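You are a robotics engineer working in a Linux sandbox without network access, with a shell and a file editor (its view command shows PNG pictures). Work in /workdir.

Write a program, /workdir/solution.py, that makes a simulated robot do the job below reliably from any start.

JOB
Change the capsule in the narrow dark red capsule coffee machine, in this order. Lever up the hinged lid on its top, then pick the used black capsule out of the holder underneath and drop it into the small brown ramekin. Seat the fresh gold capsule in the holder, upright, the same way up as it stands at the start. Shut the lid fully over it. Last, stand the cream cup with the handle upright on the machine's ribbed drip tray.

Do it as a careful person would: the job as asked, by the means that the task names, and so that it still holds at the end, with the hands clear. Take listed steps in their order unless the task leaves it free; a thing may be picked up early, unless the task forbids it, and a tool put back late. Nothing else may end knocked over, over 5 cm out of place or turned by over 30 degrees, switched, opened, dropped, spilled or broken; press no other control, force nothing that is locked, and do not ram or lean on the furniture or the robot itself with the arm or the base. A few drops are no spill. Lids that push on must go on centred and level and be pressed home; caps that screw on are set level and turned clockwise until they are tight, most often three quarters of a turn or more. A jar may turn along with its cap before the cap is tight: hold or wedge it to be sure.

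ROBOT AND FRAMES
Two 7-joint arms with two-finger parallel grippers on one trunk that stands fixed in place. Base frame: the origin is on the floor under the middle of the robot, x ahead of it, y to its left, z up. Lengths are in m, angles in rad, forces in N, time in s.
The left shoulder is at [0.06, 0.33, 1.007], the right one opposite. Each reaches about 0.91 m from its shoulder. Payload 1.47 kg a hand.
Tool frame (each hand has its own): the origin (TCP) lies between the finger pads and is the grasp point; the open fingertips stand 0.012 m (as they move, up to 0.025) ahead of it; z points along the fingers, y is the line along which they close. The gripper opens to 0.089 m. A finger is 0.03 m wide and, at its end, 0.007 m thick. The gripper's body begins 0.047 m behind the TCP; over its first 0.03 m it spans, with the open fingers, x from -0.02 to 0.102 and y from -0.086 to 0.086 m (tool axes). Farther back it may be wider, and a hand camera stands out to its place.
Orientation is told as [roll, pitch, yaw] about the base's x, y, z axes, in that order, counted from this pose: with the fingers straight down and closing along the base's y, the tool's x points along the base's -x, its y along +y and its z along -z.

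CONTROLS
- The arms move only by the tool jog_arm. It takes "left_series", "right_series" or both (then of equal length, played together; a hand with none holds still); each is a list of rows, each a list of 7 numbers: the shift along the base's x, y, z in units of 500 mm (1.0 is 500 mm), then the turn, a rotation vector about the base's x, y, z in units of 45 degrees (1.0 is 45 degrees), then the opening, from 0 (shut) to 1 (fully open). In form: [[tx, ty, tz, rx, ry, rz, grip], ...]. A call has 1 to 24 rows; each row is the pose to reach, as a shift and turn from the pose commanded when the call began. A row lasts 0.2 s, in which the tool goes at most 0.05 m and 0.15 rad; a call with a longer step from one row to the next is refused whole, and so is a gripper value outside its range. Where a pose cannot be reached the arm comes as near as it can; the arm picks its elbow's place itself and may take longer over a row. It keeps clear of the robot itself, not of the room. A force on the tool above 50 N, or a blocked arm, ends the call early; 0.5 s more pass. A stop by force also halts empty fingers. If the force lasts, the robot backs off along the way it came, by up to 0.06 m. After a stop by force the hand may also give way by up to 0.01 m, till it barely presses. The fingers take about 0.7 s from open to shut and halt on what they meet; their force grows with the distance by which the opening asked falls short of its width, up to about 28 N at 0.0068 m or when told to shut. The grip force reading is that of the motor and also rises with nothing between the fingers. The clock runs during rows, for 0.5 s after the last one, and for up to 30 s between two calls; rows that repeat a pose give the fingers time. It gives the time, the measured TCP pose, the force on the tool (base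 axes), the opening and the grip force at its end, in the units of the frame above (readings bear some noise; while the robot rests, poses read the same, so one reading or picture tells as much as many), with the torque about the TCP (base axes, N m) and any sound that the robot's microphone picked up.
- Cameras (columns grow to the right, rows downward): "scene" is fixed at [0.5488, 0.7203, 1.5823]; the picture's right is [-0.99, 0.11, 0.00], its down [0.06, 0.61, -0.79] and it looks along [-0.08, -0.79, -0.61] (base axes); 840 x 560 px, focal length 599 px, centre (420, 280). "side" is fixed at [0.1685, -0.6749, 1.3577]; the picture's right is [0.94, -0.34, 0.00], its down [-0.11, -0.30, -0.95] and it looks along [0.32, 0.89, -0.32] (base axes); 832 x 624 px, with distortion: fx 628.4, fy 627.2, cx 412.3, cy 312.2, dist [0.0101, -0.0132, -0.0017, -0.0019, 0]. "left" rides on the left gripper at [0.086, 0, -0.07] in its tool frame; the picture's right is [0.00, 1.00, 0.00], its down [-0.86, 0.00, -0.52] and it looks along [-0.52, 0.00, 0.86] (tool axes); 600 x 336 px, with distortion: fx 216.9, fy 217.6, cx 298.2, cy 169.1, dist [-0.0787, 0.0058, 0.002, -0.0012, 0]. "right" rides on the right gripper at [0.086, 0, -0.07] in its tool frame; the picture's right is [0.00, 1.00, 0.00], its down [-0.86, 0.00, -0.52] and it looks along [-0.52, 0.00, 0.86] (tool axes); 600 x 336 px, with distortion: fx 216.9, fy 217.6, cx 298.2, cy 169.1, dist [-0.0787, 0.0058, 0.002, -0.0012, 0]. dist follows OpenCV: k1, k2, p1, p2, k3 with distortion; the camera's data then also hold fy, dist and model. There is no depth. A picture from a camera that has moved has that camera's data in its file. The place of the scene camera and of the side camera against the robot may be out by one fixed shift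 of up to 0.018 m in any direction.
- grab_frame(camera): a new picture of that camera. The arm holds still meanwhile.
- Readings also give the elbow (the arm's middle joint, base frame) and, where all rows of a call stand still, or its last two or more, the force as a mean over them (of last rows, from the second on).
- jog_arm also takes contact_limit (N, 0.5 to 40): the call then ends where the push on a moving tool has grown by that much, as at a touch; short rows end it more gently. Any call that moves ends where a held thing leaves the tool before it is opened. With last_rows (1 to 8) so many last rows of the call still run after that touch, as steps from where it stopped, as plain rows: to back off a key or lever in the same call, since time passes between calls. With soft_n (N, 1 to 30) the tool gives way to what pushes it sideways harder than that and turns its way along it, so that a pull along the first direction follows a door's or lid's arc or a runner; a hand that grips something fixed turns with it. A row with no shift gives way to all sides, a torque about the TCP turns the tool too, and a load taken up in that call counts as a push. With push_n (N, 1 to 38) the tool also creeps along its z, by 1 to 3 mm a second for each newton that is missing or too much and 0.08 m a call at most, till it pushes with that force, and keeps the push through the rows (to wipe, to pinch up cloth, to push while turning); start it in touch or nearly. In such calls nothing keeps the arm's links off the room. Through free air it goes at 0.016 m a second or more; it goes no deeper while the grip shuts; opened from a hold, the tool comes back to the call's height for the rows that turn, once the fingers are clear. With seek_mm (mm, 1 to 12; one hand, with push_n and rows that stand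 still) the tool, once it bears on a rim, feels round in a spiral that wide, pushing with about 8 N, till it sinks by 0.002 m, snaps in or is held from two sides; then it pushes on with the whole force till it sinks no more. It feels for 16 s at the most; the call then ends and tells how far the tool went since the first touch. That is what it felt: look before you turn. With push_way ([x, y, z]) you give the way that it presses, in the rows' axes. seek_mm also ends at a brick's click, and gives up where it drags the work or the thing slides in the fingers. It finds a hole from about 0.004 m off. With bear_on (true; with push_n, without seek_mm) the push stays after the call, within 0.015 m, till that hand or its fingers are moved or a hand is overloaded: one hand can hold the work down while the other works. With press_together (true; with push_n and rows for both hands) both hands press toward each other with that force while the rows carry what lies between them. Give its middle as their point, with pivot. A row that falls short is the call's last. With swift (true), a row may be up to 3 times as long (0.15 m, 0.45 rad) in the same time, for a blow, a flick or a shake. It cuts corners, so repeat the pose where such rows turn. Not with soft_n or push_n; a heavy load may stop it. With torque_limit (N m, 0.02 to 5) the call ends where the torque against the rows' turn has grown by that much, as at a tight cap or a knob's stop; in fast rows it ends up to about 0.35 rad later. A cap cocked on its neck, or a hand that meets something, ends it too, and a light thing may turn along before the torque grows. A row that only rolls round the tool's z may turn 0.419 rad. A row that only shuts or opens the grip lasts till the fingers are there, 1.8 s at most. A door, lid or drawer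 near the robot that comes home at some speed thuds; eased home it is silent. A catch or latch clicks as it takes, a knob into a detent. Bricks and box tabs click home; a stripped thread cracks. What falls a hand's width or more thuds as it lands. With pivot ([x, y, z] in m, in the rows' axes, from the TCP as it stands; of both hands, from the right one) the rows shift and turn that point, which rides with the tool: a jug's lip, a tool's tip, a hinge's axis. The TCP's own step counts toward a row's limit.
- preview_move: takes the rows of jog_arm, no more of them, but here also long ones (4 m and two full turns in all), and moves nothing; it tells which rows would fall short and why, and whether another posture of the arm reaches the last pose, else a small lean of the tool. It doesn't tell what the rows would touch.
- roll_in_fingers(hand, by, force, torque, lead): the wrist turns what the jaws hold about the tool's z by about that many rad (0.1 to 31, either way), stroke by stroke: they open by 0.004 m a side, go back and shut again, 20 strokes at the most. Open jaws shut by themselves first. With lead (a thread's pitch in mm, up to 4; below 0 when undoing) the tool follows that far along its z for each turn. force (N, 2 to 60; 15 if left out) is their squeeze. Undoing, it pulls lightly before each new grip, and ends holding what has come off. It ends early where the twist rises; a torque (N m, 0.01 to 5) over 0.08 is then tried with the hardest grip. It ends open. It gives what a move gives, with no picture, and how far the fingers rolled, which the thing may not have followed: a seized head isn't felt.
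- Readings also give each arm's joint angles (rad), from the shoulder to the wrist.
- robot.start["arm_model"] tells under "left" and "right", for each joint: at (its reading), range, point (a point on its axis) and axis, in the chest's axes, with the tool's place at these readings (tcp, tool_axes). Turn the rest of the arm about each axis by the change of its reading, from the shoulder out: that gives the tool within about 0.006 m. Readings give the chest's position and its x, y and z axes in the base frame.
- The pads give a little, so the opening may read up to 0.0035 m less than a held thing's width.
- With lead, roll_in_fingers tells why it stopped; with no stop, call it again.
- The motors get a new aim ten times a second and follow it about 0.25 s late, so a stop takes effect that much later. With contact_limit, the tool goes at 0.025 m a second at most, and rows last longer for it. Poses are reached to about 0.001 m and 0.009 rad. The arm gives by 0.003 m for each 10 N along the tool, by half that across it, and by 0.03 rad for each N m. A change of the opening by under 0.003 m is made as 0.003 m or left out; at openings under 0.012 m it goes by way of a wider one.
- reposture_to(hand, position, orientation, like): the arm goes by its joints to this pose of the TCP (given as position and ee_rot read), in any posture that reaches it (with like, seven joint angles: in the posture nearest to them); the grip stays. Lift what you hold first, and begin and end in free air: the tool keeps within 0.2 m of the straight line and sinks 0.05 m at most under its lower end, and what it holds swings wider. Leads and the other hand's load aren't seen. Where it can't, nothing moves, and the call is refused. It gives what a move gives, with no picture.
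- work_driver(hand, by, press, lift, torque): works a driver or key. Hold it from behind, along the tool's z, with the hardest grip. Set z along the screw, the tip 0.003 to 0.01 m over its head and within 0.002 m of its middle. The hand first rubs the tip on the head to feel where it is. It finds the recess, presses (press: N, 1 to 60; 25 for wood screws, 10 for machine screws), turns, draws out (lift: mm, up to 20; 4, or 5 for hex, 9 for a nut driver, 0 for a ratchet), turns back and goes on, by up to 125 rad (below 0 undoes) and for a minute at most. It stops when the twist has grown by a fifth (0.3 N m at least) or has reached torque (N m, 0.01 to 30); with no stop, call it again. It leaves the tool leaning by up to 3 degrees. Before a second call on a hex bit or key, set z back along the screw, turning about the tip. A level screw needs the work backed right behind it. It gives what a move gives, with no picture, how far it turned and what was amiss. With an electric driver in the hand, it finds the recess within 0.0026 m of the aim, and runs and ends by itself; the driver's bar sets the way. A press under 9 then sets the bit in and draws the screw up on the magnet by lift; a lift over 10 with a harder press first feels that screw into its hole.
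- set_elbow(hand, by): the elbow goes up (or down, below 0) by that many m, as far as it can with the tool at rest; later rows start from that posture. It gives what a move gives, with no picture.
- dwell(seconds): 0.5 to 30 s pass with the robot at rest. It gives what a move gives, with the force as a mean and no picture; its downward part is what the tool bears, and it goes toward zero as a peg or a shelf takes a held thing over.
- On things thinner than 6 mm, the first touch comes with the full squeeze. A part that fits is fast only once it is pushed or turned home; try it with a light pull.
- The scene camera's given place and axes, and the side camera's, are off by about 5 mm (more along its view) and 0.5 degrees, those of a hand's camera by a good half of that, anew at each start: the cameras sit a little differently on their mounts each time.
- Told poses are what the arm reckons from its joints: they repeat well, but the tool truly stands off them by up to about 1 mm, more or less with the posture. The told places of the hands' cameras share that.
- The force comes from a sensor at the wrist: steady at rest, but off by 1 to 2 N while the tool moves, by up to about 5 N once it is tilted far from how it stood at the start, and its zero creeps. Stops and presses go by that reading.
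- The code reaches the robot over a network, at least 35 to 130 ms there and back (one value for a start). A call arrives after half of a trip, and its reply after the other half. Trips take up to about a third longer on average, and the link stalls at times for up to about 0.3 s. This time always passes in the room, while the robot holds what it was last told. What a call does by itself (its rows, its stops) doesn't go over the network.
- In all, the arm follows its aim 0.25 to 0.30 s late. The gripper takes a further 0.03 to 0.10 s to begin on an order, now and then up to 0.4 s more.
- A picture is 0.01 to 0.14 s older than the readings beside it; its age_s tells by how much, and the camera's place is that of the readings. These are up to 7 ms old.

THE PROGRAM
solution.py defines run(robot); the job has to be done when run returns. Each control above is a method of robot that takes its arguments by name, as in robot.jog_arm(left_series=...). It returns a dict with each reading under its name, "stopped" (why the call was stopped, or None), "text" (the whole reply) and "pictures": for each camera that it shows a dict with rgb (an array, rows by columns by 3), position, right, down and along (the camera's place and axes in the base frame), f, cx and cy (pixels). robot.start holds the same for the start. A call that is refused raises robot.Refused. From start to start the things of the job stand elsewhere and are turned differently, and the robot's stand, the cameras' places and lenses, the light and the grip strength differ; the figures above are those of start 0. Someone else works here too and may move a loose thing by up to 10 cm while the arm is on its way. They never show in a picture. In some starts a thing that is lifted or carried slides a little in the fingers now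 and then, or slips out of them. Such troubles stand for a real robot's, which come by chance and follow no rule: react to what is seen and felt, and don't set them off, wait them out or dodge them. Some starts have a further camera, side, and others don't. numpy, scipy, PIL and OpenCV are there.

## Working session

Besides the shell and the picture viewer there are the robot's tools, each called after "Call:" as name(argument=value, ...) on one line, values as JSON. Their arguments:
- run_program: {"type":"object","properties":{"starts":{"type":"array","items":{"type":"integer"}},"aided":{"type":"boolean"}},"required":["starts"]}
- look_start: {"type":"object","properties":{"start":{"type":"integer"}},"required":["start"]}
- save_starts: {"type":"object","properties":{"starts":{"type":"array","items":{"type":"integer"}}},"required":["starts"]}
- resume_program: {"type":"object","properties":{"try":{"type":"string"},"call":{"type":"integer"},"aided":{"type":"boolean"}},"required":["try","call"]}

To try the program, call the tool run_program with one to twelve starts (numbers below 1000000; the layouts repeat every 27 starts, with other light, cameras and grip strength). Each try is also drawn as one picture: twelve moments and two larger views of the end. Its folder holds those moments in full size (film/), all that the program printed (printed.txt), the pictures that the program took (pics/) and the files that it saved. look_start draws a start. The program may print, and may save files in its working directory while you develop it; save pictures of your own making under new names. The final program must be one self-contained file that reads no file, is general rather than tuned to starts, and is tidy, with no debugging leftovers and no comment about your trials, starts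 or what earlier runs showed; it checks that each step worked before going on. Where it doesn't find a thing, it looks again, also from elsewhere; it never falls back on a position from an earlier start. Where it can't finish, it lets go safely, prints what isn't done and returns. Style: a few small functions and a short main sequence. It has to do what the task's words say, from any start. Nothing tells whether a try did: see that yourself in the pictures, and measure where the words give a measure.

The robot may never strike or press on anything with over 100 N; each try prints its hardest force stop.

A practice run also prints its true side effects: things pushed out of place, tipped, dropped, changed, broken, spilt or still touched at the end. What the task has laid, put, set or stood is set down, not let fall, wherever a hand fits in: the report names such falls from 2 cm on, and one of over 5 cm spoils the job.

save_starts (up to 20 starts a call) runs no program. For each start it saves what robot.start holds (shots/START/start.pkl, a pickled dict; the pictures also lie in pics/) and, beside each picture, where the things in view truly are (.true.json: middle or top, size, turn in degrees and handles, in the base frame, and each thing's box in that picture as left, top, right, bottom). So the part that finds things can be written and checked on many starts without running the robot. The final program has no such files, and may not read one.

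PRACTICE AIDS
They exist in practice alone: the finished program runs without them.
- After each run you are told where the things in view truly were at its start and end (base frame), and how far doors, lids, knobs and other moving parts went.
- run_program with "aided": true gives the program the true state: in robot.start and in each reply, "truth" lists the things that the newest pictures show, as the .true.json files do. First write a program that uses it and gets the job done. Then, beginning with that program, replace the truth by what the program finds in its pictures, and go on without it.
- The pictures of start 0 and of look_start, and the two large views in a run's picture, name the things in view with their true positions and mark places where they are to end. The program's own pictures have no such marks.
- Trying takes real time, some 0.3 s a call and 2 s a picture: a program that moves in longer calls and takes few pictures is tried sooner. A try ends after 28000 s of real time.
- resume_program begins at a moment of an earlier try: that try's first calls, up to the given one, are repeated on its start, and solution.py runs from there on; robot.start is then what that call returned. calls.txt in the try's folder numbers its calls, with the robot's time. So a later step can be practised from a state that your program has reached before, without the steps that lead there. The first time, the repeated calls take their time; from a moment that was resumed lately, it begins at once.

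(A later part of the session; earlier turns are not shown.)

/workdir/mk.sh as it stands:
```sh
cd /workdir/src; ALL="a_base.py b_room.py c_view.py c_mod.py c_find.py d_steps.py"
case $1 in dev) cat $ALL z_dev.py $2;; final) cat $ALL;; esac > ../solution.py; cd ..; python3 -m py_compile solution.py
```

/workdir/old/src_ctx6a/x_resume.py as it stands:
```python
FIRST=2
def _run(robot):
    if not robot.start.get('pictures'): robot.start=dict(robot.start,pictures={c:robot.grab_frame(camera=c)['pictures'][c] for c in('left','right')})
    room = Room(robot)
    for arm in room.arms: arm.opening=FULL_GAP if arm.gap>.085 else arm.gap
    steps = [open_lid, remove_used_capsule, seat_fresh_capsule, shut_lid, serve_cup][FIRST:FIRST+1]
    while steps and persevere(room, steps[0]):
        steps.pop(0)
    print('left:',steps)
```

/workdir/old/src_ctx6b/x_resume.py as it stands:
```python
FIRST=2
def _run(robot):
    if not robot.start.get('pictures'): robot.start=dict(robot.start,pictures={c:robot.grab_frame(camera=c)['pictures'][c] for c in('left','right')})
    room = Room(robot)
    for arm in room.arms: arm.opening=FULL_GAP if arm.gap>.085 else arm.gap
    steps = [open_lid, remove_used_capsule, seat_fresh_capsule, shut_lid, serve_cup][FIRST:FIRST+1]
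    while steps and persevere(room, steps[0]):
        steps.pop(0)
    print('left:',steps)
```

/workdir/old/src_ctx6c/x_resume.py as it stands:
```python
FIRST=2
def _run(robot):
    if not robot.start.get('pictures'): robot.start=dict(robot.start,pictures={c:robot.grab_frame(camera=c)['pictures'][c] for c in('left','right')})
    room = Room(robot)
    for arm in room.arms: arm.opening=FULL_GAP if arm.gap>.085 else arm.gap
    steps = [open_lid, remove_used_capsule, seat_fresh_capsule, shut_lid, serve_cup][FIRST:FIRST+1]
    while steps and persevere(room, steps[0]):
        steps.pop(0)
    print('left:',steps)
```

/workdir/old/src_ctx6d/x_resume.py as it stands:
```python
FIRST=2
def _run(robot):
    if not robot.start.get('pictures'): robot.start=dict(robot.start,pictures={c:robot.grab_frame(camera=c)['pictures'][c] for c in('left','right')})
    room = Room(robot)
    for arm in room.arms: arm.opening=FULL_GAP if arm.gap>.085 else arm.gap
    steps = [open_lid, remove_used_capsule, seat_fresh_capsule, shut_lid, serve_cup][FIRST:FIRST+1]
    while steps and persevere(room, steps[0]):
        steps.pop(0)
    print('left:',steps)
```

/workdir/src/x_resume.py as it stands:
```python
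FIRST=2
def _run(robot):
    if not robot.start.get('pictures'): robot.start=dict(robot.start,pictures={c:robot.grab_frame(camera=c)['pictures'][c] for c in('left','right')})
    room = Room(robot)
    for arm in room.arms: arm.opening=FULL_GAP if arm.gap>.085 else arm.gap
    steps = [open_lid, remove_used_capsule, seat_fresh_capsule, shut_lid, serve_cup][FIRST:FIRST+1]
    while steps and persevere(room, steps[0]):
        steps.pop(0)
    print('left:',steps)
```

```bash
cd /workdir && for d in runs/02[0-5]_start*; do [ -f $d/log.txt ] || continue; s=${d##*start}; echo -n "L$((s%27)) "; grep -m2 "jog . pinch_bar<open_lid" $d/log.txt | sed -E 's/.*jog (.) pinch_bar<open_lid (\[[^]]*\]).* q (\[[^]]*\]).*/\1 \2 \3/' | tr '\n' ' '; echo; done | sort -u -k1,1 -V; cat kin.py | head -60
```

```text
L0 l [0.4553 0.2155 1.1459] [ 0.5 -0.9 -0.2  2.6 -0.6  0.4 -1.4] l [0.568  0.1598 1.0955] [-0.1  0.1  0.3  2.6 -0.2 -1.2 -1.5] 
L2 l [0.457  0.1487 1.1456] [ 0.3 -0.7  0.2  2.6 -0.2  0.3 -1.5] l [0.5704 0.0597 1.0959] [-0.4  0.4  1.1  2.4  0.2 -1.2 -2. ] 
L3 l [0.4566 0.1488 1.1452] [ 0.3 -0.7  0.2  2.6 -0.3  0.3 -1.5] l [0.5702 0.0597 1.0952] [-0.4  0.4  1.1  2.4  0.2 -1.2 -2. ] 
L4 l [0.423  0.215  1.1456] [ 0.4 -1.  -0.1  2.7 -0.4  0.5 -1.6] l [0.5199 0.1587 1.0954] [ 0.1  0.   0.2  2.8 -0.2 -1.3 -1.5] 
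L6 l [0.4575 0.2151 1.1455] [ 0.5 -0.8 -0.2  2.6 -0.6  0.4 -1.4] l [0.5716 0.1593 1.0959] [-0.1  0.1  0.3  2.6 -0.2 -1.2 -1.6] 
L7 l [0.4569 0.1485 1.1452] [ 0.3 -0.7  0.2  2.6 -0.3  0.3 -1.5] l [0.5705 0.0595 1.0955] [-0.4  0.4  1.1  2.4  0.2 -1.2 -2.1] 
L8 l [0.4574 0.1816 1.1457] [ 0.4 -0.8 -0.1  2.6 -0.4  0.4 -1.5] l [0.5703 0.1089 1.0955] [-0.2  0.2  0.6  2.5 -0.  -1.2 -1.7] 
L10 l [0.4235 0.1831 1.1463] [ 0.3 -0.9  0.1  2.7 -0.2  0.4 -1.6] l [0.5203 0.1101 1.0954] [-0.   0.1  0.5  2.7  0.  -1.2 -1.6] 
L11 l [0.4254 0.2151 1.1464] [ 0.5 -1.  -0.2  2.7 -0.5  0.5 -1.5] l [0.5221 0.159  1.096 ] [ 0.   0.   0.2  2.8 -0.2 -1.3 -1.5] 
L12 l [0.4584 0.1492 1.1451] [ 0.3 -0.7  0.1  2.6 -0.3  0.3 -1.5] l [0.5721 0.0599 1.0957] [-0.4  0.4  1.1  2.4  0.2 -1.2 -2. ] 
L13 l [0.4576 0.2148 1.146 ] [ 0.3 -0.8 -0.1  2.7 -0.3  0.4 -1.7] l [0.5714 0.1595 1.0958] [ 0.3  0.1 -0.1  2.6 -0.3 -1.2 -1.5] 
L14 l [0.4588 0.1815 1.1445] [ 0.4 -0.8  0.   2.6 -0.4  0.4 -1.5] l [0.5726 0.1085 1.0957] [-0.1  0.2  0.6  2.5 -0.  -1.2 -1.7] 
L15 l [0.4234 0.1813 1.1455] [ 0.5 -0.9 -0.1  2.7 -0.5  0.5 -1.4] l [0.5196 0.1092 1.0955] [-0.5  0.1  1.   2.7  0.  -1.2 -1.7] 
L16 r [ 0.4184 -0.3133  1.1523] [-0.  -1.   0.2  2.6 -0.3  0.7 -1.4] r [ 0.5237 -0.3535  1.0955] [-0.1 -0.5  0.2  2.7 -2.5  0.7  1.1] 
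L17 l [0.4568 0.2152 1.1451] [ 0.4 -0.8 -0.1  2.7 -0.4  0.4 -1.5] l [0.5699 0.1592 1.0958] [ 0.1  0.1  0.1  2.6 -0.2 -1.2 -1.5] 
L18 l [0.4573 0.1808 1.1457] [ 0.4 -0.8 -0.   2.6 -0.4  0.4 -1.5] l [0.5716 0.1081 1.0955] [-0.2  0.2  0.6  2.5 -0.  -1.2 -1.7] 
L19 l [0.4577 0.1814 1.1453] [ 0.4 -0.8 -0.1  2.6 -0.5  0.4 -1.4] l [0.5711 0.1097 1.0957] [-0.3  0.2  0.8  2.5 -0.  -1.2 -1.7] 
L20 l [0.457  0.2166 1.1449] [ 0.4 -0.8 -0.1  2.7 -0.4  0.4 -1.6] l [0.5707 0.1618 1.0953] [ 0.2  0.1  0.   2.6 -0.3 -1.2 -1.5] 
L21 l [0.4913 0.1819 1.1457] [ 0.5 -0.7 -0.1  2.6 -0.5  0.3 -1.4] l [0.6209 0.109  1.0962] [-0.3  0.3  0.7  2.4 -0.1 -1.1 -1.8] 
L22 l [0.4907 0.1491 1.1457] [ 0.2 -0.6  0.2  2.5 -0.2  0.3 -1.6] l [0.6204 0.06   1.0958] [-0.2  0.4  0.8  2.3  0.1 -1.1 -1.9] 
L23 
L24 l [0.4921 0.2162 1.1448] [ 0.5 -0.7 -0.2  2.6 -0.5  0.3 -1.5] l [0.6239 0.1606 1.0952] [ 0.1  0.3  0.1  2.4 -0.3 -1.2 -1.5] 
L25 l [0.4894 0.1493 1.145 ] [ 0.5 -0.6 -0.1  2.5 -0.6  0.4 -1.2] l [0.6189 0.0613 1.0955] [-1.7 -0.7  1.9  2.3 -0.1 -1.1 -0.9] 
L26 l [0.4592 0.2157 1.1453] [ 0.4 -0.8 -0.1  2.7 -0.4  0.4 -1.6] l [0.573  0.159  1.0957] [ 0.1  0.1  0.1  2.6 -0.2 -1.2 -1.5] 
import numpy as np,pickle
from scipy.spatial.transform import Rotation as Rot
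from scipy.optimize import least_squares
M=pickle.load(open('/workdir/shots/0/start.pkl','rb'))['arm_model']
R0=np.diag([-1.,1,-1])
def tool(yaw,tilt,roll=0):
    "tilt>0: fingers point forward along azimuth yaw; roll about tool z (deg)"
    return (Rot.from_euler('ZY',[yaw,-tilt],degrees=True).as_matrix()@R0@Rot.from_euler('z',roll,degrees=True).as_matrix())
def fk(h,q,all=False):
    m=M[h];R=np.eye(3);t=np.zeros(3);pts=[];ax=[]
    for i in range(7):
        a=np.array(m['axis'][i]);p=np.array(m['point'][i])
        pts.append(R@p+t+[0,0,1.007]);ax.append(R@a)
        r=Rot.from_rotvec(a/np.linalg.norm(a)*(q[i]-m['at'][i])).as_matrix()
        t=t+R@(p-r@p);R=R@r
    P=R@np.array(m['tcp'])+t+[0,0,1.007];Q=R@np.array(m['tool_axes']).T
    return (P,Q,np.array(pts),np.array(ax)) if all else (P,Q)
def ik(h,p,R,q0=None,n=150):
    m=M[h];q=np.array(m['at'] if q0 is None else q0,float);lo,hi=np.array(m['range']).T
    for _ in range(n):
        P,Q,pts,ax=fk(h,q,True)
        e=np.r_[p-P,.3*Rot.from_matrix(R@Q.T).as_rotvec()]
        if np.linalg.norm(e)<2e-4:break
        J=np.vstack([np.cross(ax,P-pts).T,.3*ax.T])
        d=J.T@np.linalg.solve(J@J.T+3e-4*np.eye(6),e)
        q=np.clip(q+d/max(1,np.abs(d).max()/.2),lo,hi)
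    return q,np.linalg.norm(e)
if __name__=='__main__':
    np.set_printoptions(precision=2,suppress=True)
    for h,p in [('left',[.735,.04,1.10]),('left',[.735,.14,1.10]),('left',[.685,.04,1.10]),('left',[.735,.04,1.16]),('left',[.57,-.25,.9]),('left',[.756,-.042,.9]),('left',[.482,-.204,.9]),('right',[.65,.14,.93])]:
        for yaw in (0,-20,-40) if h=='left' else (0,20,40):
            print(h,p,yaw,[(t,round(float(ik(h,np.array(p),tool(yaw,t))[1])*1000)) for t in (0,10,20,30,40,50)], ik(h,np.array(p),tool(yaw,30))[0])
```

```bash
cd /workdir && sed -n 112,124p runs/025_start25/calls.txt | cut -c1-150; sh mk.sh dev x_resume.py
```

```text
112 171.5 s jog_arm
113 173.8 s jog_arm
114 176.2 s jog_arm
115 177.3 s jog_arm
116 178.9 s jog_arm
117 180.0 s jog_arm
118 180.1 s preview_move
119 182.4 s jog_arm
120 183.8 s jog_arm
121 183.9 s grab_frame
122 184.1 s grab_frame
123 184.2 s grab_frame
124 194.0 s jog_arm
```

Call:
resume_program(try="runs/025_start25", call=120, aided=true)

```text
start 25: the program ran to its end; ended at 790 s after 431 calls; force stops 1, the hardest at 50 N; side effects: capsule tipped; capsule was dropped, not set down; picture: runs/026_start25/film.png
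truly, at the start (base frame, m): capsule machine lid middle [0.723, 0.04, 1.097], turned to -0.0 degrees (shut 0.0, open 80.0); ramekin middle [0.58, 0.01, 0.881], turned -38.0 degrees; coffee capsule middle [0.56, 0.185, 0.877], turned 180.0 degrees; capsule holder top [0.735, 0.04, 1.065], turned -90.0 degrees; breakfast cup middle [0.561, -0.264, 0.898], turned -98.0 degrees; capsule machine drip tray top [0.722, 0.04, 0.88], turned -90.0 degrees
truly, at the end (base frame, m): capsule machine lid middle [0.758, 0.041, 1.143], turned to 62.8 degrees (shut 0.0, open 80.0); coffee capsule middle [0.571, 0.01, 0.877], turned 164.0 degrees; ramekin middle [0.58, 0.01, 0.881], turned -38.0 degrees; coffee capsule middle [0.638, 0.037, 0.872], turned -17.0 degrees; capsule holder top [0.736, 0.041, 1.065], turned -90.0 degrees; breakfast cup middle [0.561, -0.264, 0.898], turned -98.0 degrees; capsule machine drip tray top [0.723, 0.041, 0.88], turned -90.0 degrees
truly, parts that move: capsule machine lid turns from 0 (shut) to 80 (open) degrees: -0 at the start, -0 to 63.6 on the way, 62.8 at the end; coffee machine switch turns from -7 (shut) to 7 (open) degrees: -7 at the start, -7 to -7 on the way, -7 at the end; coffee machine lid turns from 0 (shut) to 100 (open) degrees: -0 at the start, -0 to -0 on the way, -0 at the end; kettle lid turns from 0 (shut) to 82 (open) degrees: -0 at the start, -0 to -0 on the way, -0 at the end; long coffee button slides from 0 (shut) to 3 (open) mm: -0 at the start, -0 to -0 on the way, -0 at the end; kettle switch turns from 0 (shut) to 14 (open) degrees: 0 at the start, 0 to 0 on the way, 0 at the end; candle drawer slides from 0 (shut) to 328 (open) mm: 0 at the start, 0 to 0 on the way, 0 at the end; espresso button slides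 from 0 (shut) to 3 (open) mm: -0 at the start, -0 to -0 on the way, -0 at the end
seat_fresh_capsule: the fresh capsule does not show between the fingers
seat_fresh_capsule: the fingers have missed
seat_fresh_capsule: the capsule is out of reach
seat_fresh_capsule: the capsule is out of reach
seat_fresh_capsule: the capsule is out of reach
seat_fresh_capsule: the capsule is out of reach
seat_fresh_capsule: the capsule is out of reach
seat_fresh_capsule: the capsule is out of reach
seat_fresh_capsule: the capsule is out of reach
seat_fresh_capsule: the capsule is out of reach
left: [<function seat_fresh_capsule at 0x7f5a8ffe2a20>]
calls 431 previews 120 real 1322
```

```bash
cd /workdir && grep -n "STUCK\|ATT\|pick_up\|grip" runs/026_start25/log.txt | cut -c1-260 | head -40; ls runs/026_start25/ | head -40
```

```text
42:    ATT fresh capsule L err [ 0.  -2.7] 270.0 {'centre': [0.64, 0.043, 0.873], 'yaw': -16.0, 'tilt': 109, 'foot_top_z': [0.845, 0.9]}
45:48 248.0 jog l pick_up<fetch_fresh_capsule [0.6198 0.0349 0.9731] F [ 0.1  0.2 -0.6] o 0 g 0.0497 q [ 0.9  0.4 -0.4  1.6 -0.1  0.9 -2.3]   
46:49 249.2 jog l pick_up<fetch_fresh_capsule [0.6335 0.0385 0.9208] F [ 0.   0.3 -0.5] o 1 g 0.0497 q [ 0.8  0.5 -0.4  1.7 -0.1  0.8 -2.3]   
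47:50 pic 12 left pick_up<fetch_fresh_capsule 
48:    STUCK the fresh capsule does not show between the fingers
85:    ATT fresh capsule L err [ 0.  -2.9] 270.0 {'centre': [0.64, 0.043, 0.873], 'yaw': -16.0, 'tilt': 109, 'foot_top_z': [0.845, 0.9]}
88:93 311.2 jog l pick_up<fetch_fresh_capsule [0.6205 0.035  0.9728] F [ 0.2  0.4 -0.3] o 1 g 0.0497 q [ 1.1  0.5 -0.7  1.6  0.   0.9 -2.4]   
89:94 312.3 jog l pick_up<fetch_fresh_capsule [0.6335 0.0375 0.9214] F [-0.1  0.3 -0.3] o 1 g 0.0497 q [ 1.   0.5 -0.6  1.7  0.1  0.8 -2.4]   
90:95 315.0 jog l touch<pick_up [0.6328 0.0377 0.8973] F [-0.7  0.7  0.6] o 1 g 0.0497 q [ 1.   0.6 -0.6  1.7  0.1  0.7 -2.4] STOP 11 (left hand): touch  gold[0.64,0.043,0.873]/109/-17.0
91:96 315.8 jog l pick_up<fetch_fresh_capsule [0.6327 0.0375 0.9003] F [ 0.1  0.3 -0.4] o 1 g 0.0497 q [ 1.   0.6 -0.6  1.7  0.1  0.7 -2.4]   
92:97 316.9 jog l fingers<grip [0.6352 0.0374 0.9086] F [0.3 0.  1.7] o 0 g 0.0179 q [ 1.   0.5 -0.6  1.7  0.1  0.7 -2.4] STOP 1 (left hand): the force on the tool passed its limit at 50 N (the readings are from after the stop)  ne lid62.8 gold[0.642,0.039,0.8
93:    STUCK the fingers have missed
135:    ATT fresh capsule L err [-1.  -2.4] 270.0 {'centre': [0.638, 0.037, 0.872], 'yaw': -17.0, 'tilt': 109, 'foot_top_z': [0.844, 0.9]}
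138:    STUCK the capsule is out of reach
177:    ATT fresh capsule L err [-0.5 -2.5] 270.0 {'centre': [0.638, 0.037, 0.872], 'yaw': -17.0, 'tilt': 109, 'foot_top_z': [0.844, 0.9]}
180:    STUCK the capsule is out of reach
213:    ATT fresh capsule L err [-1. -2.] 270.0 {'centre': [0.638, 0.037, 0.872], 'yaw': -17.0, 'tilt': 109, 'foot_top_z': [0.844, 0.9]}
216:    STUCK the capsule is out of reach
257:    ATT fresh capsule L err [-0.5 -1.9] 270.0 {'centre': [0.638, 0.037, 0.872], 'yaw': -17.0, 'tilt': 109, 'foot_top_z': [0.844, 0.9]}
260:    STUCK the capsule is out of reach
299:    ATT fresh capsule L err [-0.5 -2. ] 270.0 {'centre': [0.638, 0.037, 0.872], 'yaw': -17.0, 'tilt': 109, 'foot_top_z': [0.844, 0.9]}
302:    STUCK the capsule is out of reach
335:    ATT fresh capsule L err [-0.5 -2.4] 270.0 {'centre': [0.638, 0.037, 0.872], 'yaw': -17.0, 'tilt': 109, 'foot_top_z': [0.844, 0.9]}
338:    STUCK the capsule is out of reach
379:    ATT fresh capsule L err [-1.  -1.9] 270.0 {'centre': [0.638, 0.037, 0.872], 'yaw': -17.0, 'tilt': 109, 'foot_top_z': [0.844, 0.9]}
382:    STUCK the capsule is out of reach
420:    ATT fresh capsule L err [-0.5 -2.3] 270.0 {'centre': [0.638, 0.037, 0.872], 'yaw': -17.0, 'tilt': 109, 'foot_top_z': [0.844, 0.9]}
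423:    STUCK the capsule is out of reach
calls.txt
film
film.png
log.txt
p01__run_left.pkl
p02__run_right.pkl
p03_survey_left.pkl
p04_survey_right.pkl
p05_survey_scene.pkl
p06_find_right.pkl
p07_find_left.pkl
p08_look_into_holder_left.pkl
p09_find_right.pkl
p10_find_left.pkl
p11_examine_left.pkl
p12_pick_up_left.pkl
p13_survey_left.pkl
p14_survey_right.pkl
p15_survey_scene.pkl
p16_look_into_holder_left.pkl
p17_find_right.pkl
p18_find_left.pkl
p19_examine_left.pkl
p20_survey_left.pkl
p21_survey_right.pkl
p22_survey_scene.pkl
p23_look_into_holder_left.pkl
p24_find_right.pkl
p25_find_left.pkl
p26_examine_left.pkl
p27_survey_left.pkl
p28_survey_right.pkl
p29_survey_scene.pkl
p30_look_into_holder_left.pkl
p31_find_right.pkl
p32_find_left.pkl
p33_examine_left.pkl
p34_survey_left.pkl
p35_survey_right.pkl
p36_survey_scene.pkl
```

```bash
cd /workdir && sh mk.sh final && cp -r src old/src_ctx7a && wc -l solution.py && awk 'length>120' solution.py | wc -l && grep -n "open(\|pickle\|truth\|Spy\|FAULT" solution.py; python3 -m pyflakes solution.py 2>&1 | head; tail -25 solution.py; md5sum solution.py
```

```text
1208 solution.py
0
python3.13: No module named pyflakes

def persevere(room, step):
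    """Repeats a step, after a look round from changing places, till it tells that it is done."""
    for aside in (0, 0, .1, -.1, 0, .05, -.05, 0, .1, -.1):
        try:
            look_round(room, aside)
            if step(room):
                return True
        except (Stuck, room.robot.Refused) as trouble:
            print(f'{step.__name__}: {trouble}')
            for arm in sorted(room.arms, key=lambda arm: -arm.place[2]):
                with suppress(room.robot.Refused):
                    let_go(room, arm)
    return False


def run(robot):
    room = Room(robot)
    steps = [open_lid, remove_used_capsule, seat_fresh_capsule, shut_lid, serve_cup]
    while steps and persevere(room, steps[0]):
        steps.pop(0)
    for arm in room.arms:
        with suppress(robot.Refused):
            withdraw(room, arm)
    print('Not done: ' + ', '.join(step.__name__.replace('_', ' ') for step in steps) if steps else 'Done.')
f75185f85ba5b8fc2d06257a076e6155  solution.py
```

Call:
run_program(starts=[212,213,214,215,216,217,218,219,220,221,222,232])

```text
start 212: the program ran to its end; ended at 325 s after 201 calls; force stops 0; side effects: none; picture: runs/027_start212/film.png
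truly, at the start (base frame, m): capsule machine lid middle [0.723, 0.09, 1.097], turned to -0.0 degrees (shut 0.0, open 80.0); ramekin middle [0.756, -0.042, 0.881], turned -155.0 degrees; coffee capsule middle [0.56, 0.235, 0.877], turned 180.0 degrees; capsule holder top [0.735, 0.09, 1.065], turned -90.0 degrees; breakfast cup middle [0.517, -0.179, 0.898], turned 165.0 degrees; capsule machine drip tray top [0.722, 0.09, 0.88], turned -90.0 degrees
truly, at the end (base frame, m): capsule machine lid middle [0.724, 0.09, 1.097], turned to -0.0 degrees (shut 0.0, open 80.0); coffee capsule middle [0.762, -0.046, 0.877], turned 165.0 degrees; ramekin middle [0.756, -0.042, 0.881], turned -155.0 degrees; coffee capsule middle [0.736, 0.09, 1.078], turned -179.0 degrees; capsule holder top [0.736, 0.09, 1.065], turned -90.0 degrees; breakfast cup middle [0.696, 0.09, 0.918], turned -172.0 degrees; capsule machine drip tray top [0.723, 0.09, 0.88], turned -90.0 degrees
truly, parts that move: capsule machine lid turns from 0 (shut) to 80 (open) degrees: -0 at the start, -0 to 80 on the way, -0 at the end; coffee machine switch turns from -7 (shut) to 7 (open) degrees: -7 at the start, -7 to -7 on the way, -7 at the end; coffee machine lid turns from 0 (shut) to 100 (open) degrees: -0 at the start, -0 to -0 on the way, -0 at the end; capsule machine power switch turns from 0 (shut) to 50 (open) degrees: 0 at the start, 0 to 0.1 on the way, 0.1 at the end; long coffee button slides from 0 (shut) to 3 (open) mm: -0 at the start, -0 to -0 on the way, -0 at the end; candle drawer slides from 0 (shut) to 328 (open) mm: 0 at the start, 0 to 0 on the way, 0 at the end; espresso button slides from 0 (shut) to 3 (open) mm: -0 at the start, -0 to -0 on the way, -0 at the end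; kettle lid turns from 0 (shut) to 82 (open) degrees: -0 at the start, -0 to -0 on the way, -0 at the end
Done.

start 213: the program ran to its end; ended at 314 s after 192 calls; force stops 0; side effects: none; picture: runs/027_start213/film.png
truly, at the start (base frame, m): capsule machine lid middle [0.723, 0.14, 1.097], turned to -0.0 degrees (shut 0.0, open 80.0); ramekin middle [0.569, 0.005, 0.881], turned 24.0 degrees; coffee capsule middle [0.56, 0.285, 0.877], turned 180.0 degrees; capsule holder top [0.735, 0.14, 1.065], turned -90.0 degrees; breakfast cup middle [0.565, -0.32, 0.898], turned 178.0 degrees; capsule machine drip tray top [0.722, 0.14, 0.88], turned -90.0 degrees
truly, at the end (base frame, m): capsule machine lid middle [0.725, 0.141, 1.097], turned to -0.0 degrees (shut 0.0, open 80.0); coffee capsule middle [0.58, 0.007, 0.877], turned -180.0 degrees; ramekin middle [0.569, 0.005, 0.881], turned 24.0 degrees; coffee capsule middle [0.741, 0.143, 1.078], turned -178.0 degrees; capsule holder top [0.738, 0.141, 1.065], turned -90.0 degrees; breakfast cup middle [0.702, 0.141, 0.918], turned -158.0 degrees; capsule machine drip tray top [0.725, 0.142, 0.88], turned -90.0 degrees
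truly, parts that move: capsule machine lid turns from 0 (shut) to 80 (open) degrees: -0 at the start, -0 to 80 on the way, -0 at the end; coffee machine switch turns from -7 (shut) to 7 (open) degrees: -7 at the start, -7 to -7 on the way, -7 at the end; kettle lid turns from 0 (shut) to 82 (open) degrees: -0 at the start, -0 to -0 on the way, -0 at the end; kettle switch turns from 0 (shut) to 14 (open) degrees: 0 at the start, 0 to 0 on the way, 0 at the end; coffee machine lid turns from 0 (shut) to 100 (open) degrees: -0 at the start, -0 to -0 on the way, -0 at the end; tea towel drawer slides from 0 (shut) to 328 (open) mm: -0 at the start, -0 to -0 on the way, -0 at the end; capsule machine power switch turns from 0 (shut) to 50 (open) degrees: 0 at the start, 0 to 0.2 on the way, 0.2 at the end; long coffee button slides from 0 (shut) to 3 (open) mm: -0 at the start, -0 to -0 on the way, -0 at the end
Done.

start 214: the program ran to its end; ended at 368 s after 224 calls; force stops 1, the hardest at 50 N; side effects: none; picture: runs/027_start214/film.png
truly, at the start (base frame, m): capsule machine lid middle [0.723, 0.04, 1.097], turned to -0.0 degrees (shut 0.0, open 80.0); ramekin middle [0.58, 0.01, 0.881], turned -38.0 degrees; coffee capsule middle [0.56, 0.185, 0.877], turned 180.0 degrees; capsule holder top [0.735, 0.04, 1.065], turned -90.0 degrees; breakfast cup middle [0.561, -0.264, 0.898], turned -98.0 degrees; capsule machine drip tray top [0.722, 0.04, 0.88], turned -90.0 degrees
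truly, at the end (base frame, m): capsule machine lid middle [0.726, 0.04, 1.097], turned to -0.0 degrees (shut 0.0, open 80.0); coffee capsule middle [0.59, 0.014, 0.877], turned -179.0 degrees; ramekin middle [0.58, 0.01, 0.881], turned -38.0 degrees; coffee capsule middle [0.742, 0.042, 1.078], turned 175.0 degrees; capsule holder top [0.738, 0.04, 1.065], turned -90.0 degrees; breakfast cup middle [0.715, 0.027, 0.918], turned -73.0 degrees; capsule machine drip tray top [0.725, 0.04, 0.88], turned -90.0 degrees
truly, parts that move: capsule machine lid turns from 0 (shut) to 80 (open) degrees: -0 at the start, -0 to 79.7 on the way, -0 at the end; coffee machine switch turns from -7 (shut) to 7 (open) degrees: -7 at the start, -7 to -7 on the way, -7 at the end; coffee machine lid turns from 0 (shut) to 100 (open) degrees: -0 at the start, -0 to -0 on the way, -0 at the end; capsule machine power switch turns from 0 (shut) to 50 (open) degrees: 0 at the start, 0 to 0.2 on the way, 0.2 at the end; kettle lid turns from 0 (shut) to 82 (open) degrees: -0 at the start, -0 to -0 on the way, -0 at the end; long coffee button slides from 0 (shut) to 3 (open) mm: -0 at the start, -0 to -0 on the way, -0 at the end; kettle switch turns from 0 (shut) to 14 (open) degrees: 0 at the start, 0 to 0 on the way, 0 at the end; candle drawer slides from 0 (shut) to 328 (open) mm: 0 at the start, 0 to 0 on the way, 0 at the end
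open_lid: the left arm was stopped on its way (fell short)
Done.

start 215: the program ran to its end; ended at 336 s after 216 calls; force stops 0; side effects: none; picture: runs/027_start215/film.png
truly, at the start (base frame, m): capsule machine lid middle [0.673, 0.14, 1.097], turned to -0.0 degrees (shut 0.0, open 80.0); ramekin middle [0.532, -0.028, 0.881], turned 114.0 degrees; coffee capsule middle [0.51, 0.285, 0.877], turned 180.0 degrees; capsule holder top [0.685, 0.14, 1.065], turned -90.0 degrees; breakfast cup middle [0.523, -0.236, 0.898], turned -86.0 degrees; capsule machine drip tray top [0.672, 0.14, 0.88], turned -90.0 degrees
truly, at the end (base frame, m): capsule machine lid middle [0.673, 0.141, 1.097], turned to -0.0 degrees (shut 0.0, open 80.0); coffee capsule middle [0.543, -0.02, 0.876], turned 45.0 degrees; ramekin middle [0.532, -0.028, 0.881], turned 114.0 degrees; coffee capsule middle [0.685, 0.142, 1.078], turned 175.0 degrees; capsule holder top [0.685, 0.141, 1.065], turned -90.0 degrees; breakfast cup middle [0.665, 0.127, 0.918], turned -62.0 degrees; capsule machine drip tray top [0.672, 0.141, 0.88], turned -90.0 degrees; capsule dish middle [0.55, 0.29, 0.871], turned 180.0 degrees
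truly, parts that move: capsule machine lid turns from 0 (shut) to 80 (open) degrees: -0 at the start, -0 to 79.8 on the way, -0 at the end; coffee machine switch turns from -7 (shut) to 7 (open) degrees: -7 at the start, -7 to -7 on the way, -7 at the end; coffee machine lid turns from 0 (shut) to 100 (open) degrees: -0 at the start, -0 to -0 on the way, -0 at the end; kettle lid turns from 0 (shut) to 82 (open) degrees: -0 at the start, -0 to -0 on the way, -0 at the end; kettle switch turns from 0 (shut) to 14 (open) degrees: 0 at the start, 0 to 0 on the way, 0 at the end; capsule machine power switch turns from 0 (shut) to 50 (open) degrees: 0 at the start, 0 to 0.1 on the way, 0.1 at the end; tea towel drawer slides from 0 (shut) to 328 (open) mm: -0 at the start, -0 to -0 on the way, -0 at the end; long coffee button slides from 0 (shut) to 3 (open) mm: -0 at the start, -0 to -0 on the way, -0 at the end
remove_used_capsule: the left arm was stopped on its way (stopped in row 8 (left hand): the held thing left the tool; the commanded pose is now the measured one)
Done.

start 216: the program ran to its end; ended at 281 s after 188 calls; force stops 0; side effects: none; picture: runs/027_start216/film.png
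truly, at the start (base frame, m): capsule machine lid middle [0.673, 0.14, 1.097], turned to -0.0 degrees (shut 0.0, open 80.0); ramekin middle [0.475, 0.042, 0.881], turned 22.0 degrees; coffee capsule middle [0.51, 0.285, 0.877], turned 180.0 degrees; capsule holder top [0.685, 0.14, 1.065], turned -90.0 degrees; breakfast cup middle [0.478, -0.168, 0.898], turned 11.0 degrees; capsule machine drip tray top [0.672, 0.14, 0.88], turned -90.0 degrees
truly, at the end (base frame, m): capsule machine lid middle [0.673, 0.141, 1.097], turned to -0.0 degrees (shut 0.0, open 80.0); coffee capsule middle [0.484, 0.039, 0.877], turned 176.0 degrees; ramekin middle [0.475, 0.042, 0.881], turned 22.0 degrees; coffee capsule middle [0.685, 0.141, 1.078], turned 176.0 degrees; capsule holder top [0.685, 0.141, 1.065], turned -90.0 degrees; breakfast cup middle [0.67, 0.153, 0.918], turned 50.0 degrees; capsule machine drip tray top [0.672, 0.141, 0.88], turned -90.0 degrees; capsule dish middle [0.55, 0.29, 0.871], turned -180.0 degrees
truly, parts that move: capsule machine lid turns from 0 (shut) to 80 (open) degrees: -0 at the start, -0 to 79.6 on the way, -0 at the end; coffee machine switch turns from -7 (shut) to 7 (open) degrees: -7 at the start, -7 to -7 on the way, -7 at the end; coffee machine lid turns from 0 (shut) to 100 (open) degrees: -0 at the start, -0 to -0 on the way, -0 at the end; capsule machine power switch turns from 0 (shut) to 50 (open) degrees: 0 at the start, 0 to 0.1 on the way, 0.1 at the end; candle drawer slides from 0 (shut) to 328 (open) mm: 0 at the start, 0 to 0 on the way, 0 at the end; long coffee button slides from 0 (shut) to 3 (open) mm: -0 at the start, -0 to -0 on the way, -0 at the end; kettle lid turns from 0 (shut) to 82 (open) degrees: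 -0 at the start, -0 to -0 on the way, -0 at the end; kettle switch turns from 0 (shut) to 14 (open) degrees: 0 at the start, 0 to 0 on the way, 0 at the end
Done.

start 217: the program ran to its end; ended at 269 s after 189 calls; force stops 0; side effects: none; picture: runs/027_start217/film.png
truly, at the start (base frame, m): capsule machine lid middle [0.623, 0.09, 1.097], turned to -0.0 degrees (shut 0.0, open 80.0); ramekin middle [0.391, 0.012, 0.881], turned 68.0 degrees; coffee capsule middle [0.46, 0.235, 0.877], turned 180.0 degrees; capsule holder top [0.635, 0.09, 1.065], turned -90.0 degrees; breakfast cup middle [0.479, -0.139, 0.898], turned -61.0 degrees; capsule machine drip tray top [0.622, 0.09, 0.88], turned -90.0 degrees
truly, at the end (base frame, m): capsule machine lid middle [0.623, 0.092, 1.097], turned to -0.0 degrees (shut 0.0, open 80.0); coffee capsule middle [0.401, 0.012, 0.877], turned -179.0 degrees; ramekin middle [0.391, 0.012, 0.881], turned 68.0 degrees; coffee capsule middle [0.636, 0.092, 1.078], turned -176.0 degrees; capsule holder top [0.635, 0.092, 1.065], turned -90.0 degrees; breakfast cup middle [0.618, 0.079, 0.918], turned -56.0 degrees; capsule machine drip tray top [0.622, 0.092, 0.88], turned -90.0 degrees; blender lid middle [0.72, 0.39, 1.222], turned -90.0 degrees; coffee machine lid middle [0.738, -0.23, 1.166], turned to -0.0 degrees (shut 0.0, open 100.0); capsule dish middle [0.5, 0.24, 0.871], turned -180.0 degrees; blender jug middle [0.72, 0.365, 1.113], turned -90.0 degrees; blender speed dial middle [0.627, 0.39, 0.945], turned to 0.0 degrees (shut 0.0, open 120.0)
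truly, parts that move: capsule machine lid turns from 0 (shut) to 80 (open) degrees: -0 at the start, -0 to 79.8 on the way, -0 at the end; blender speed dial turns from 0 (shut) to 120 (open) degrees: 0 at the start, 0 to 0 on the way, 0 at the end; coffee machine lid turns from 0 (shut) to 100 (open) degrees: -0 at the start, -0 to -0 on the way, -0 at the end; coffee machine switch turns from -7 (shut) to 7 (open) degrees: -7 at the start, -7 to -7 on the way, -7 at the end; capsule machine power switch turns from 0 (shut) to 50 (open) degrees: 0 at the start, 0 to 0.1 on the way, 0.1 at the end; long coffee button slides from 0 (shut) to 3 (open) mm: -0 at the start, -0 to -0 on the way, -0 at the end; candle drawer slides from 0 (shut) to 328 (open) mm: 0 at the start, 0 to 0 on the way, 0 at the end; espresso button slides from 0 (shut) to 3 (open) mm: -0 at the start, -0 to -0 on the way, -0 at the end
Done.

start 218: the program ran to its end; ended at 317 s after 203 calls; force stops 0; side effects: none; picture: runs/027_start218/film.png
truly, at the start (base frame, m): capsule machine lid middle [0.673, 0.04, 1.097], turned to -0.0 degrees (shut 0.0, open 80.0); ramekin middle [0.438, -0.052, 0.881], turned 154.0 degrees; coffee capsule middle [0.51, 0.185, 0.877], turned 180.0 degrees; capsule holder top [0.685, 0.04, 1.065], turned -90.0 degrees; breakfast cup middle [0.532, -0.369, 0.898], turned 112.0 degrees; capsule machine drip tray top [0.672, 0.04, 0.88], turned -90.0 degrees
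truly, at the end (base frame, m): capsule machine lid middle [0.672, 0.042, 1.097], turned to -0.0 degrees (shut 0.0, open 80.0); coffee capsule middle [0.448, -0.048, 0.877], turned -180.0 degrees; ramekin middle [0.438, -0.052, 0.881], turned 154.0 degrees; coffee capsule middle [0.688, 0.041, 1.078], turned 174.0 degrees; capsule holder top [0.685, 0.042, 1.065], turned -90.0 degrees; breakfast cup middle [0.644, 0.048, 0.918], turned 165.0 degrees; capsule machine drip tray top [0.672, 0.042, 0.88], turned -90.0 degrees; blender lid middle [0.77, 0.34, 1.222], turned -90.0 degrees
truly, parts that move: capsule machine lid turns from 0 (shut) to 80 (open) degrees: -0 at the start, -0 to 80 on the way, -0 at the end; coffee machine switch turns from -7 (shut) to 7 (open) degrees: -7 at the start, -7 to -7 on the way, -7 at the end; kettle lid turns from 0 (shut) to 82 (open) degrees: -0 at the start, -0 to -0 on the way, -0 at the end; kettle switch turns from 0 (shut) to 14 (open) degrees: 0 at the start, 0 to 0 on the way, 0 at the end; coffee machine lid turns from 0 (shut) to 100 (open) degrees: -0 at the start, -0 to -0 on the way, -0 at the end; tea towel drawer slides from 0 (shut) to 328 (open) mm: -0 at the start, -0 to -0 on the way, -0 at the end; capsule machine power switch turns from 0 (shut) to 50 (open) degrees: 0 at the start, 0 to 0.1 on the way, 0.1 at the end; long coffee button slides from 0 (shut) to 3 (open) mm: -0 at the start, -0 to -0 on the way, -0 at the end
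Done.

start 219: the program ran to its end; ended at 317 s after 198 calls; force stops 0; side effects: none; picture: runs/027_start219/film.png
truly, at the start (base frame, m): capsule machine lid middle [0.673, 0.04, 1.097], turned to -0.0 degrees (shut 0.0, open 80.0); ramekin middle [0.586, -0.136, 0.881], turned 162.0 degrees; coffee capsule middle [0.51, 0.185, 0.877], turned 180.0 degrees; capsule holder top [0.685, 0.04, 1.065], turned -90.0 degrees; breakfast cup middle [0.496, -0.269, 0.898], turned 6.0 degrees; capsule machine drip tray top [0.672, 0.04, 0.88], turned -90.0 degrees
truly, at the end (base frame, m): capsule machine lid middle [0.673, 0.043, 1.097], turned to -0.0 degrees (shut 0.0, open 80.0); coffee capsule middle [0.595, -0.138, 0.877], turned -177.0 degrees; ramekin middle [0.586, -0.136, 0.881], turned 162.0 degrees; coffee capsule middle [0.685, 0.043, 1.078], turned 178.0 degrees; capsule holder top [0.685, 0.043, 1.065], turned -91.0 degrees; breakfast cup middle [0.67, 0.054, 0.918], turned 48.0 degrees; capsule machine drip tray top [0.672, 0.043, 0.88], turned -91.0 degrees; blender lid middle [0.77, 0.34, 1.222], turned -90.0 degrees
truly, parts that move: capsule machine lid turns from 0 (shut) to 80 (open) degrees: -0 at the start, -0 to 80 on the way, -0 at the end; coffee machine switch turns from -7 (shut) to 7 (open) degrees: -7 at the start, -7 to -7 on the way, -7 at the end; coffee machine lid turns from 0 (shut) to 100 (open) degrees: -0 at the start, -0 to -0 on the way, -0 at the end; capsule machine power switch turns from 0 (shut) to 50 (open) degrees: 0 at the start, 0 to 0.1 on the way, 0.1 at the end; long coffee button slides from 0 (shut) to 3 (open) mm: -0 at the start, -0 to -0 on the way, -0 at the end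; kettle lid turns from 0 (shut) to 82 (open) degrees: -0 at the start, -0 to -0 on the way, -0 at the end; candle drawer slides from 0 (shut) to 328 (open) mm: 0 at the start, 0 to 0 on the way, 0 at the end; kettle switch turns from 0 (shut) to 14 (open) degrees: 0 at the start, 0 to 0 on the way, 0 at the end
Done.

start 220: the program ran to its end; ended at 312 s after 195 calls; force stops 0; side effects: none; picture: runs/027_start220/film.png
truly, at the start (base frame, m): capsule machine lid middle [0.623, 0.14, 1.097], turned to -0.0 degrees (shut 0.0, open 80.0); ramekin middle [0.416, 0.074, 0.881], turned 60.0 degrees; coffee capsule middle [0.46, 0.285, 0.877], turned 180.0 degrees; capsule holder top [0.635, 0.14, 1.065], turned -90.0 degrees; breakfast cup middle [0.531, -0.336, 0.898], turned -78.0 degrees; capsule machine drip tray top [0.622, 0.14, 0.88], turned -90.0 degrees
truly, at the end (base frame, m): capsule machine lid middle [0.623, 0.142, 1.097], turned to -0.0 degrees (shut 0.0, open 80.0); coffee capsule middle [0.418, 0.075, 0.877], turned 179.0 degrees; ramekin middle [0.416, 0.074, 0.881], turned 60.0 degrees; coffee capsule middle [0.635, 0.14, 1.078], turned 176.0 degrees; capsule holder top [0.636, 0.142, 1.065], turned -90.0 degrees; breakfast cup middle [0.618, 0.13, 0.918], turned -57.0 degrees; capsule machine drip tray top [0.623, 0.142, 0.88], turned -90.0 degrees; capsule dish middle [0.5, 0.29, 0.871], turned 180.0 degrees; blender lid middle [0.72, 0.44, 1.222], turned -90.0 degrees; coffee machine lid middle [0.738, -0.18, 1.166], turned to -0.0 degrees (shut 0.0, open 100.0); blender jug middle [0.72, 0.415, 1.113], turned -90.0 degrees
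truly, parts that move: capsule machine lid turns from 0 (shut) to 80 (open) degrees: -0 at the start, -0 to 79.7 on the way, -0 at the end; coffee machine lid turns from 0 (shut) to 100 (open) degrees: -0 at the start, -0 to -0 on the way, -0 at the end; coffee machine switch turns from -7 (shut) to 7 (open) degrees: -7 at the start, -7 to -7 on the way, -7 at the end; kettle lid turns from 0 (shut) to 82 (open) degrees: -0 at the start, -0 to -0 on the way, -0 at the end; kettle switch turns from 0 (shut) to 14 (open) degrees: 0 at the start, 0 to 0 on the way, 0 at the end; tea towel drawer slides from 0 (shut) to 328 (open) mm: -0 at the start, -0 to -0 on the way, -0 at the end; capsule machine power switch turns from 0 (shut) to 50 (open) degrees: 0 at the start, 0 to 0.1 on the way, 0.1 at the end; long coffee button slides from 0 (shut) to 3 (open) mm: -0 at the start, -0 to -0 on the way, -0 at the end
Done.

start 221: the program ran to its end; ended at 299 s after 189 calls; force stops 1, the hardest at 50 N; side effects: none; picture: runs/027_start221/film.png
truly, at the start (base frame, m): capsule machine lid middle [0.723, 0.09, 1.097], turned to -0.0 degrees (shut 0.0, open 80.0); ramekin middle [0.53, 0.043, 0.881], turned 25.0 degrees; coffee capsule middle [0.56, 0.235, 0.877], turned 180.0 degrees; capsule holder top [0.735, 0.09, 1.065], turned -90.0 degrees; breakfast cup middle [0.602, -0.391, 0.898], turned -166.0 degrees; capsule machine drip tray top [0.722, 0.09, 0.88], turned -90.0 degrees
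truly, at the end (base frame, m): capsule machine lid middle [0.726, 0.089, 1.097], turned to -0.0 degrees (shut 0.0, open 80.0); coffee capsule middle [0.53, 0.041, 0.877], turned -177.0 degrees; ramekin middle [0.53, 0.043, 0.881], turned 25.0 degrees; coffee capsule middle [0.737, 0.091, 1.078], turned 180.0 degrees; capsule holder top [0.738, 0.089, 1.065], turned -90.0 degrees; breakfast cup middle [0.701, 0.081, 0.918], turned -140.0 degrees; capsule machine drip tray top [0.725, 0.089, 0.88], turned -90.0 degrees
truly, parts that move: capsule machine lid turns from 0 (shut) to 80 (open) degrees: -0 at the start, -0 to 80 on the way, -0 at the end; kettle lid turns from 0 (shut) to 82 (open) degrees: -0 at the start, -0 to -0 on the way, -0 at the end; kettle switch turns from 0 (shut) to 14 (open) degrees: 0 at the start, 0 to 0 on the way, 0 at the end; coffee machine switch turns from -7 (shut) to 7 (open) degrees: -7 at the start, -7 to -7 on the way, -7 at the end; coffee machine lid turns from 0 (shut) to 100 (open) degrees: -0 at the start, -0 to -0 on the way, -0 at the end; tea towel drawer slides from 0 (shut) to 328 (open) mm: -0 at the start, -0 to -0 on the way, -0 at the end; capsule machine power switch turns from 0 (shut) to 50 (open) degrees: 0 at the start, 0 to 0.2 on the way, 0.2 at the end; long coffee button slides from 0 (shut) to 3 (open) mm: -0 at the start, -0 to -0 on the way, -0 at the end
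Done.

start 222: the program ran to its end; ended at 287 s after 191 calls; force stops 0; side effects: none; picture: runs/027_start222/film.png
truly, at the start (base frame, m): capsule machine lid middle [0.673, 0.14, 1.097], turned to -0.0 degrees (shut 0.0, open 80.0); ramekin middle [0.471, 0.103, 0.881], turned 83.0 degrees; coffee capsule middle [0.51, 0.285, 0.877], turned 180.0 degrees; capsule holder top [0.685, 0.14, 1.065], turned -90.0 degrees; breakfast cup middle [0.459, -0.231, 0.898], turned -25.0 degrees; capsule machine drip tray top [0.672, 0.14, 0.88], turned -90.0 degrees
truly, at the end (base frame, m): capsule machine lid middle [0.673, 0.141, 1.097], turned to -0.0 degrees (shut 0.0, open 80.0); coffee capsule middle [0.479, 0.103, 0.877], turned -179.0 degrees; ramekin middle [0.471, 0.103, 0.881], turned 83.0 degrees; coffee capsule middle [0.684, 0.14, 1.078], turned 175.0 degrees; capsule holder top [0.685, 0.141, 1.065], turned -90.0 degrees; breakfast cup middle [0.67, 0.157, 0.918], turned 54.0 degrees; capsule machine drip tray top [0.672, 0.141, 0.88], turned -90.0 degrees; capsule dish middle [0.55, 0.29, 0.871], turned 180.0 degrees
truly, parts that move: capsule machine lid turns from 0 (shut) to 80 (open) degrees: -0 at the start, -0 to 79.7 on the way, -0 at the end; coffee machine switch turns from -7 (shut) to 7 (open) degrees: -7 at the start, -7 to -7 on the way, -7 at the end; coffee machine lid turns from 0 (shut) to 100 (open) degrees: -0 at the start, -0 to -0 on the way, -0 at the end; capsule machine power switch turns from 0 (shut) to 50 (open) degrees: 0 at the start, 0 to 0.1 on the way, 0.1 at the end; kettle lid turns from 0 (shut) to 82 (open) degrees: -0 at the start, -0 to -0 on the way, -0 at the end; kettle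 switch turns from 0 (shut) to 14 (open) degrees: 0 at the start, 0 to 0 on the way, 0 at the end; candle drawer slides from 0 (shut) to 328 (open) mm: 0 at the start, 0 to 0 on the way, 0 at the end; long coffee button slides from 0 (shut) to 3 (open) mm: -0 at the start, -0 to -0 on the way, -0 at the end
Done.

start 232: the program ran to its end; ended at 344 s after 227 calls; force stops 0; side effects: none; picture: runs/027_start232/film.png
truly, at the start (base frame, m): capsule machine lid middle [0.61, -0.412, 1.097], turned to -0.0 degrees (shut 0.0, open 80.0); ramekin middle [0.395, -0.421, 0.881], turned -108.0 degrees; coffee capsule middle [0.598, -0.194, 0.877], turned 135.0 degrees; capsule holder top [0.619, -0.421, 1.065], turned -135.0 degrees; breakfast cup middle [0.165, -0.546, 0.898], turned -58.0 degrees; capsule machine drip tray top [0.61, -0.412, 0.88], turned -135.0 degrees
truly, at the end (base frame, m): capsule machine lid middle [0.612, -0.413, 1.097], turned to -0.0 degrees (shut 0.0, open 80.0); coffee capsule middle [0.39, -0.414, 0.877], turned 138.0 degrees; ramekin middle [0.395, -0.421, 0.881], turned -108.0 degrees; coffee capsule middle [0.619, -0.421, 1.078], turned 136.0 degrees; capsule holder top [0.62, -0.422, 1.065], turned -135.0 degrees; breakfast cup middle [0.592, -0.414, 0.918], turned -141.0 degrees; capsule machine drip tray top [0.611, -0.413, 0.88], turned -135.0 degrees
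truly, parts that move: capsule machine lid turns from 0 (shut) to 80 (open) degrees: -0 at the start, -0 to 80 on the way, -0 at the end; coffee machine switch turns from -7 (shut) to 7 (open) degrees: -7 at the start, -7 to -7 on the way, -7 at the end; coffee machine lid turns from 0 (shut) to 100 (open) degrees: -0 at the start, -0 to -0 on the way, -0 at the end; kettle switch turns from 0 (shut) to 14 (open) degrees: 0 at the start, 0 to 0 on the way, 0 at the end; kettle lid turns from 0 (shut) to 82 (open) degrees: -0 at the start, -0 to -0 on the way, -0 at the end; tea towel drawer slides from 0 (shut) to 328 (open) mm: -0 at the start, -0 to -0 on the way, -0 at the end; long coffee button slides from 0 (shut) to 3 (open) mm: -0 at the start, -0 to -0 on the way, -0 at the end; espresso button slides from 0 (shut) to 3 (open) mm: -0 at the start, -0 to -0 on the way, -0 at the end
Done.
```

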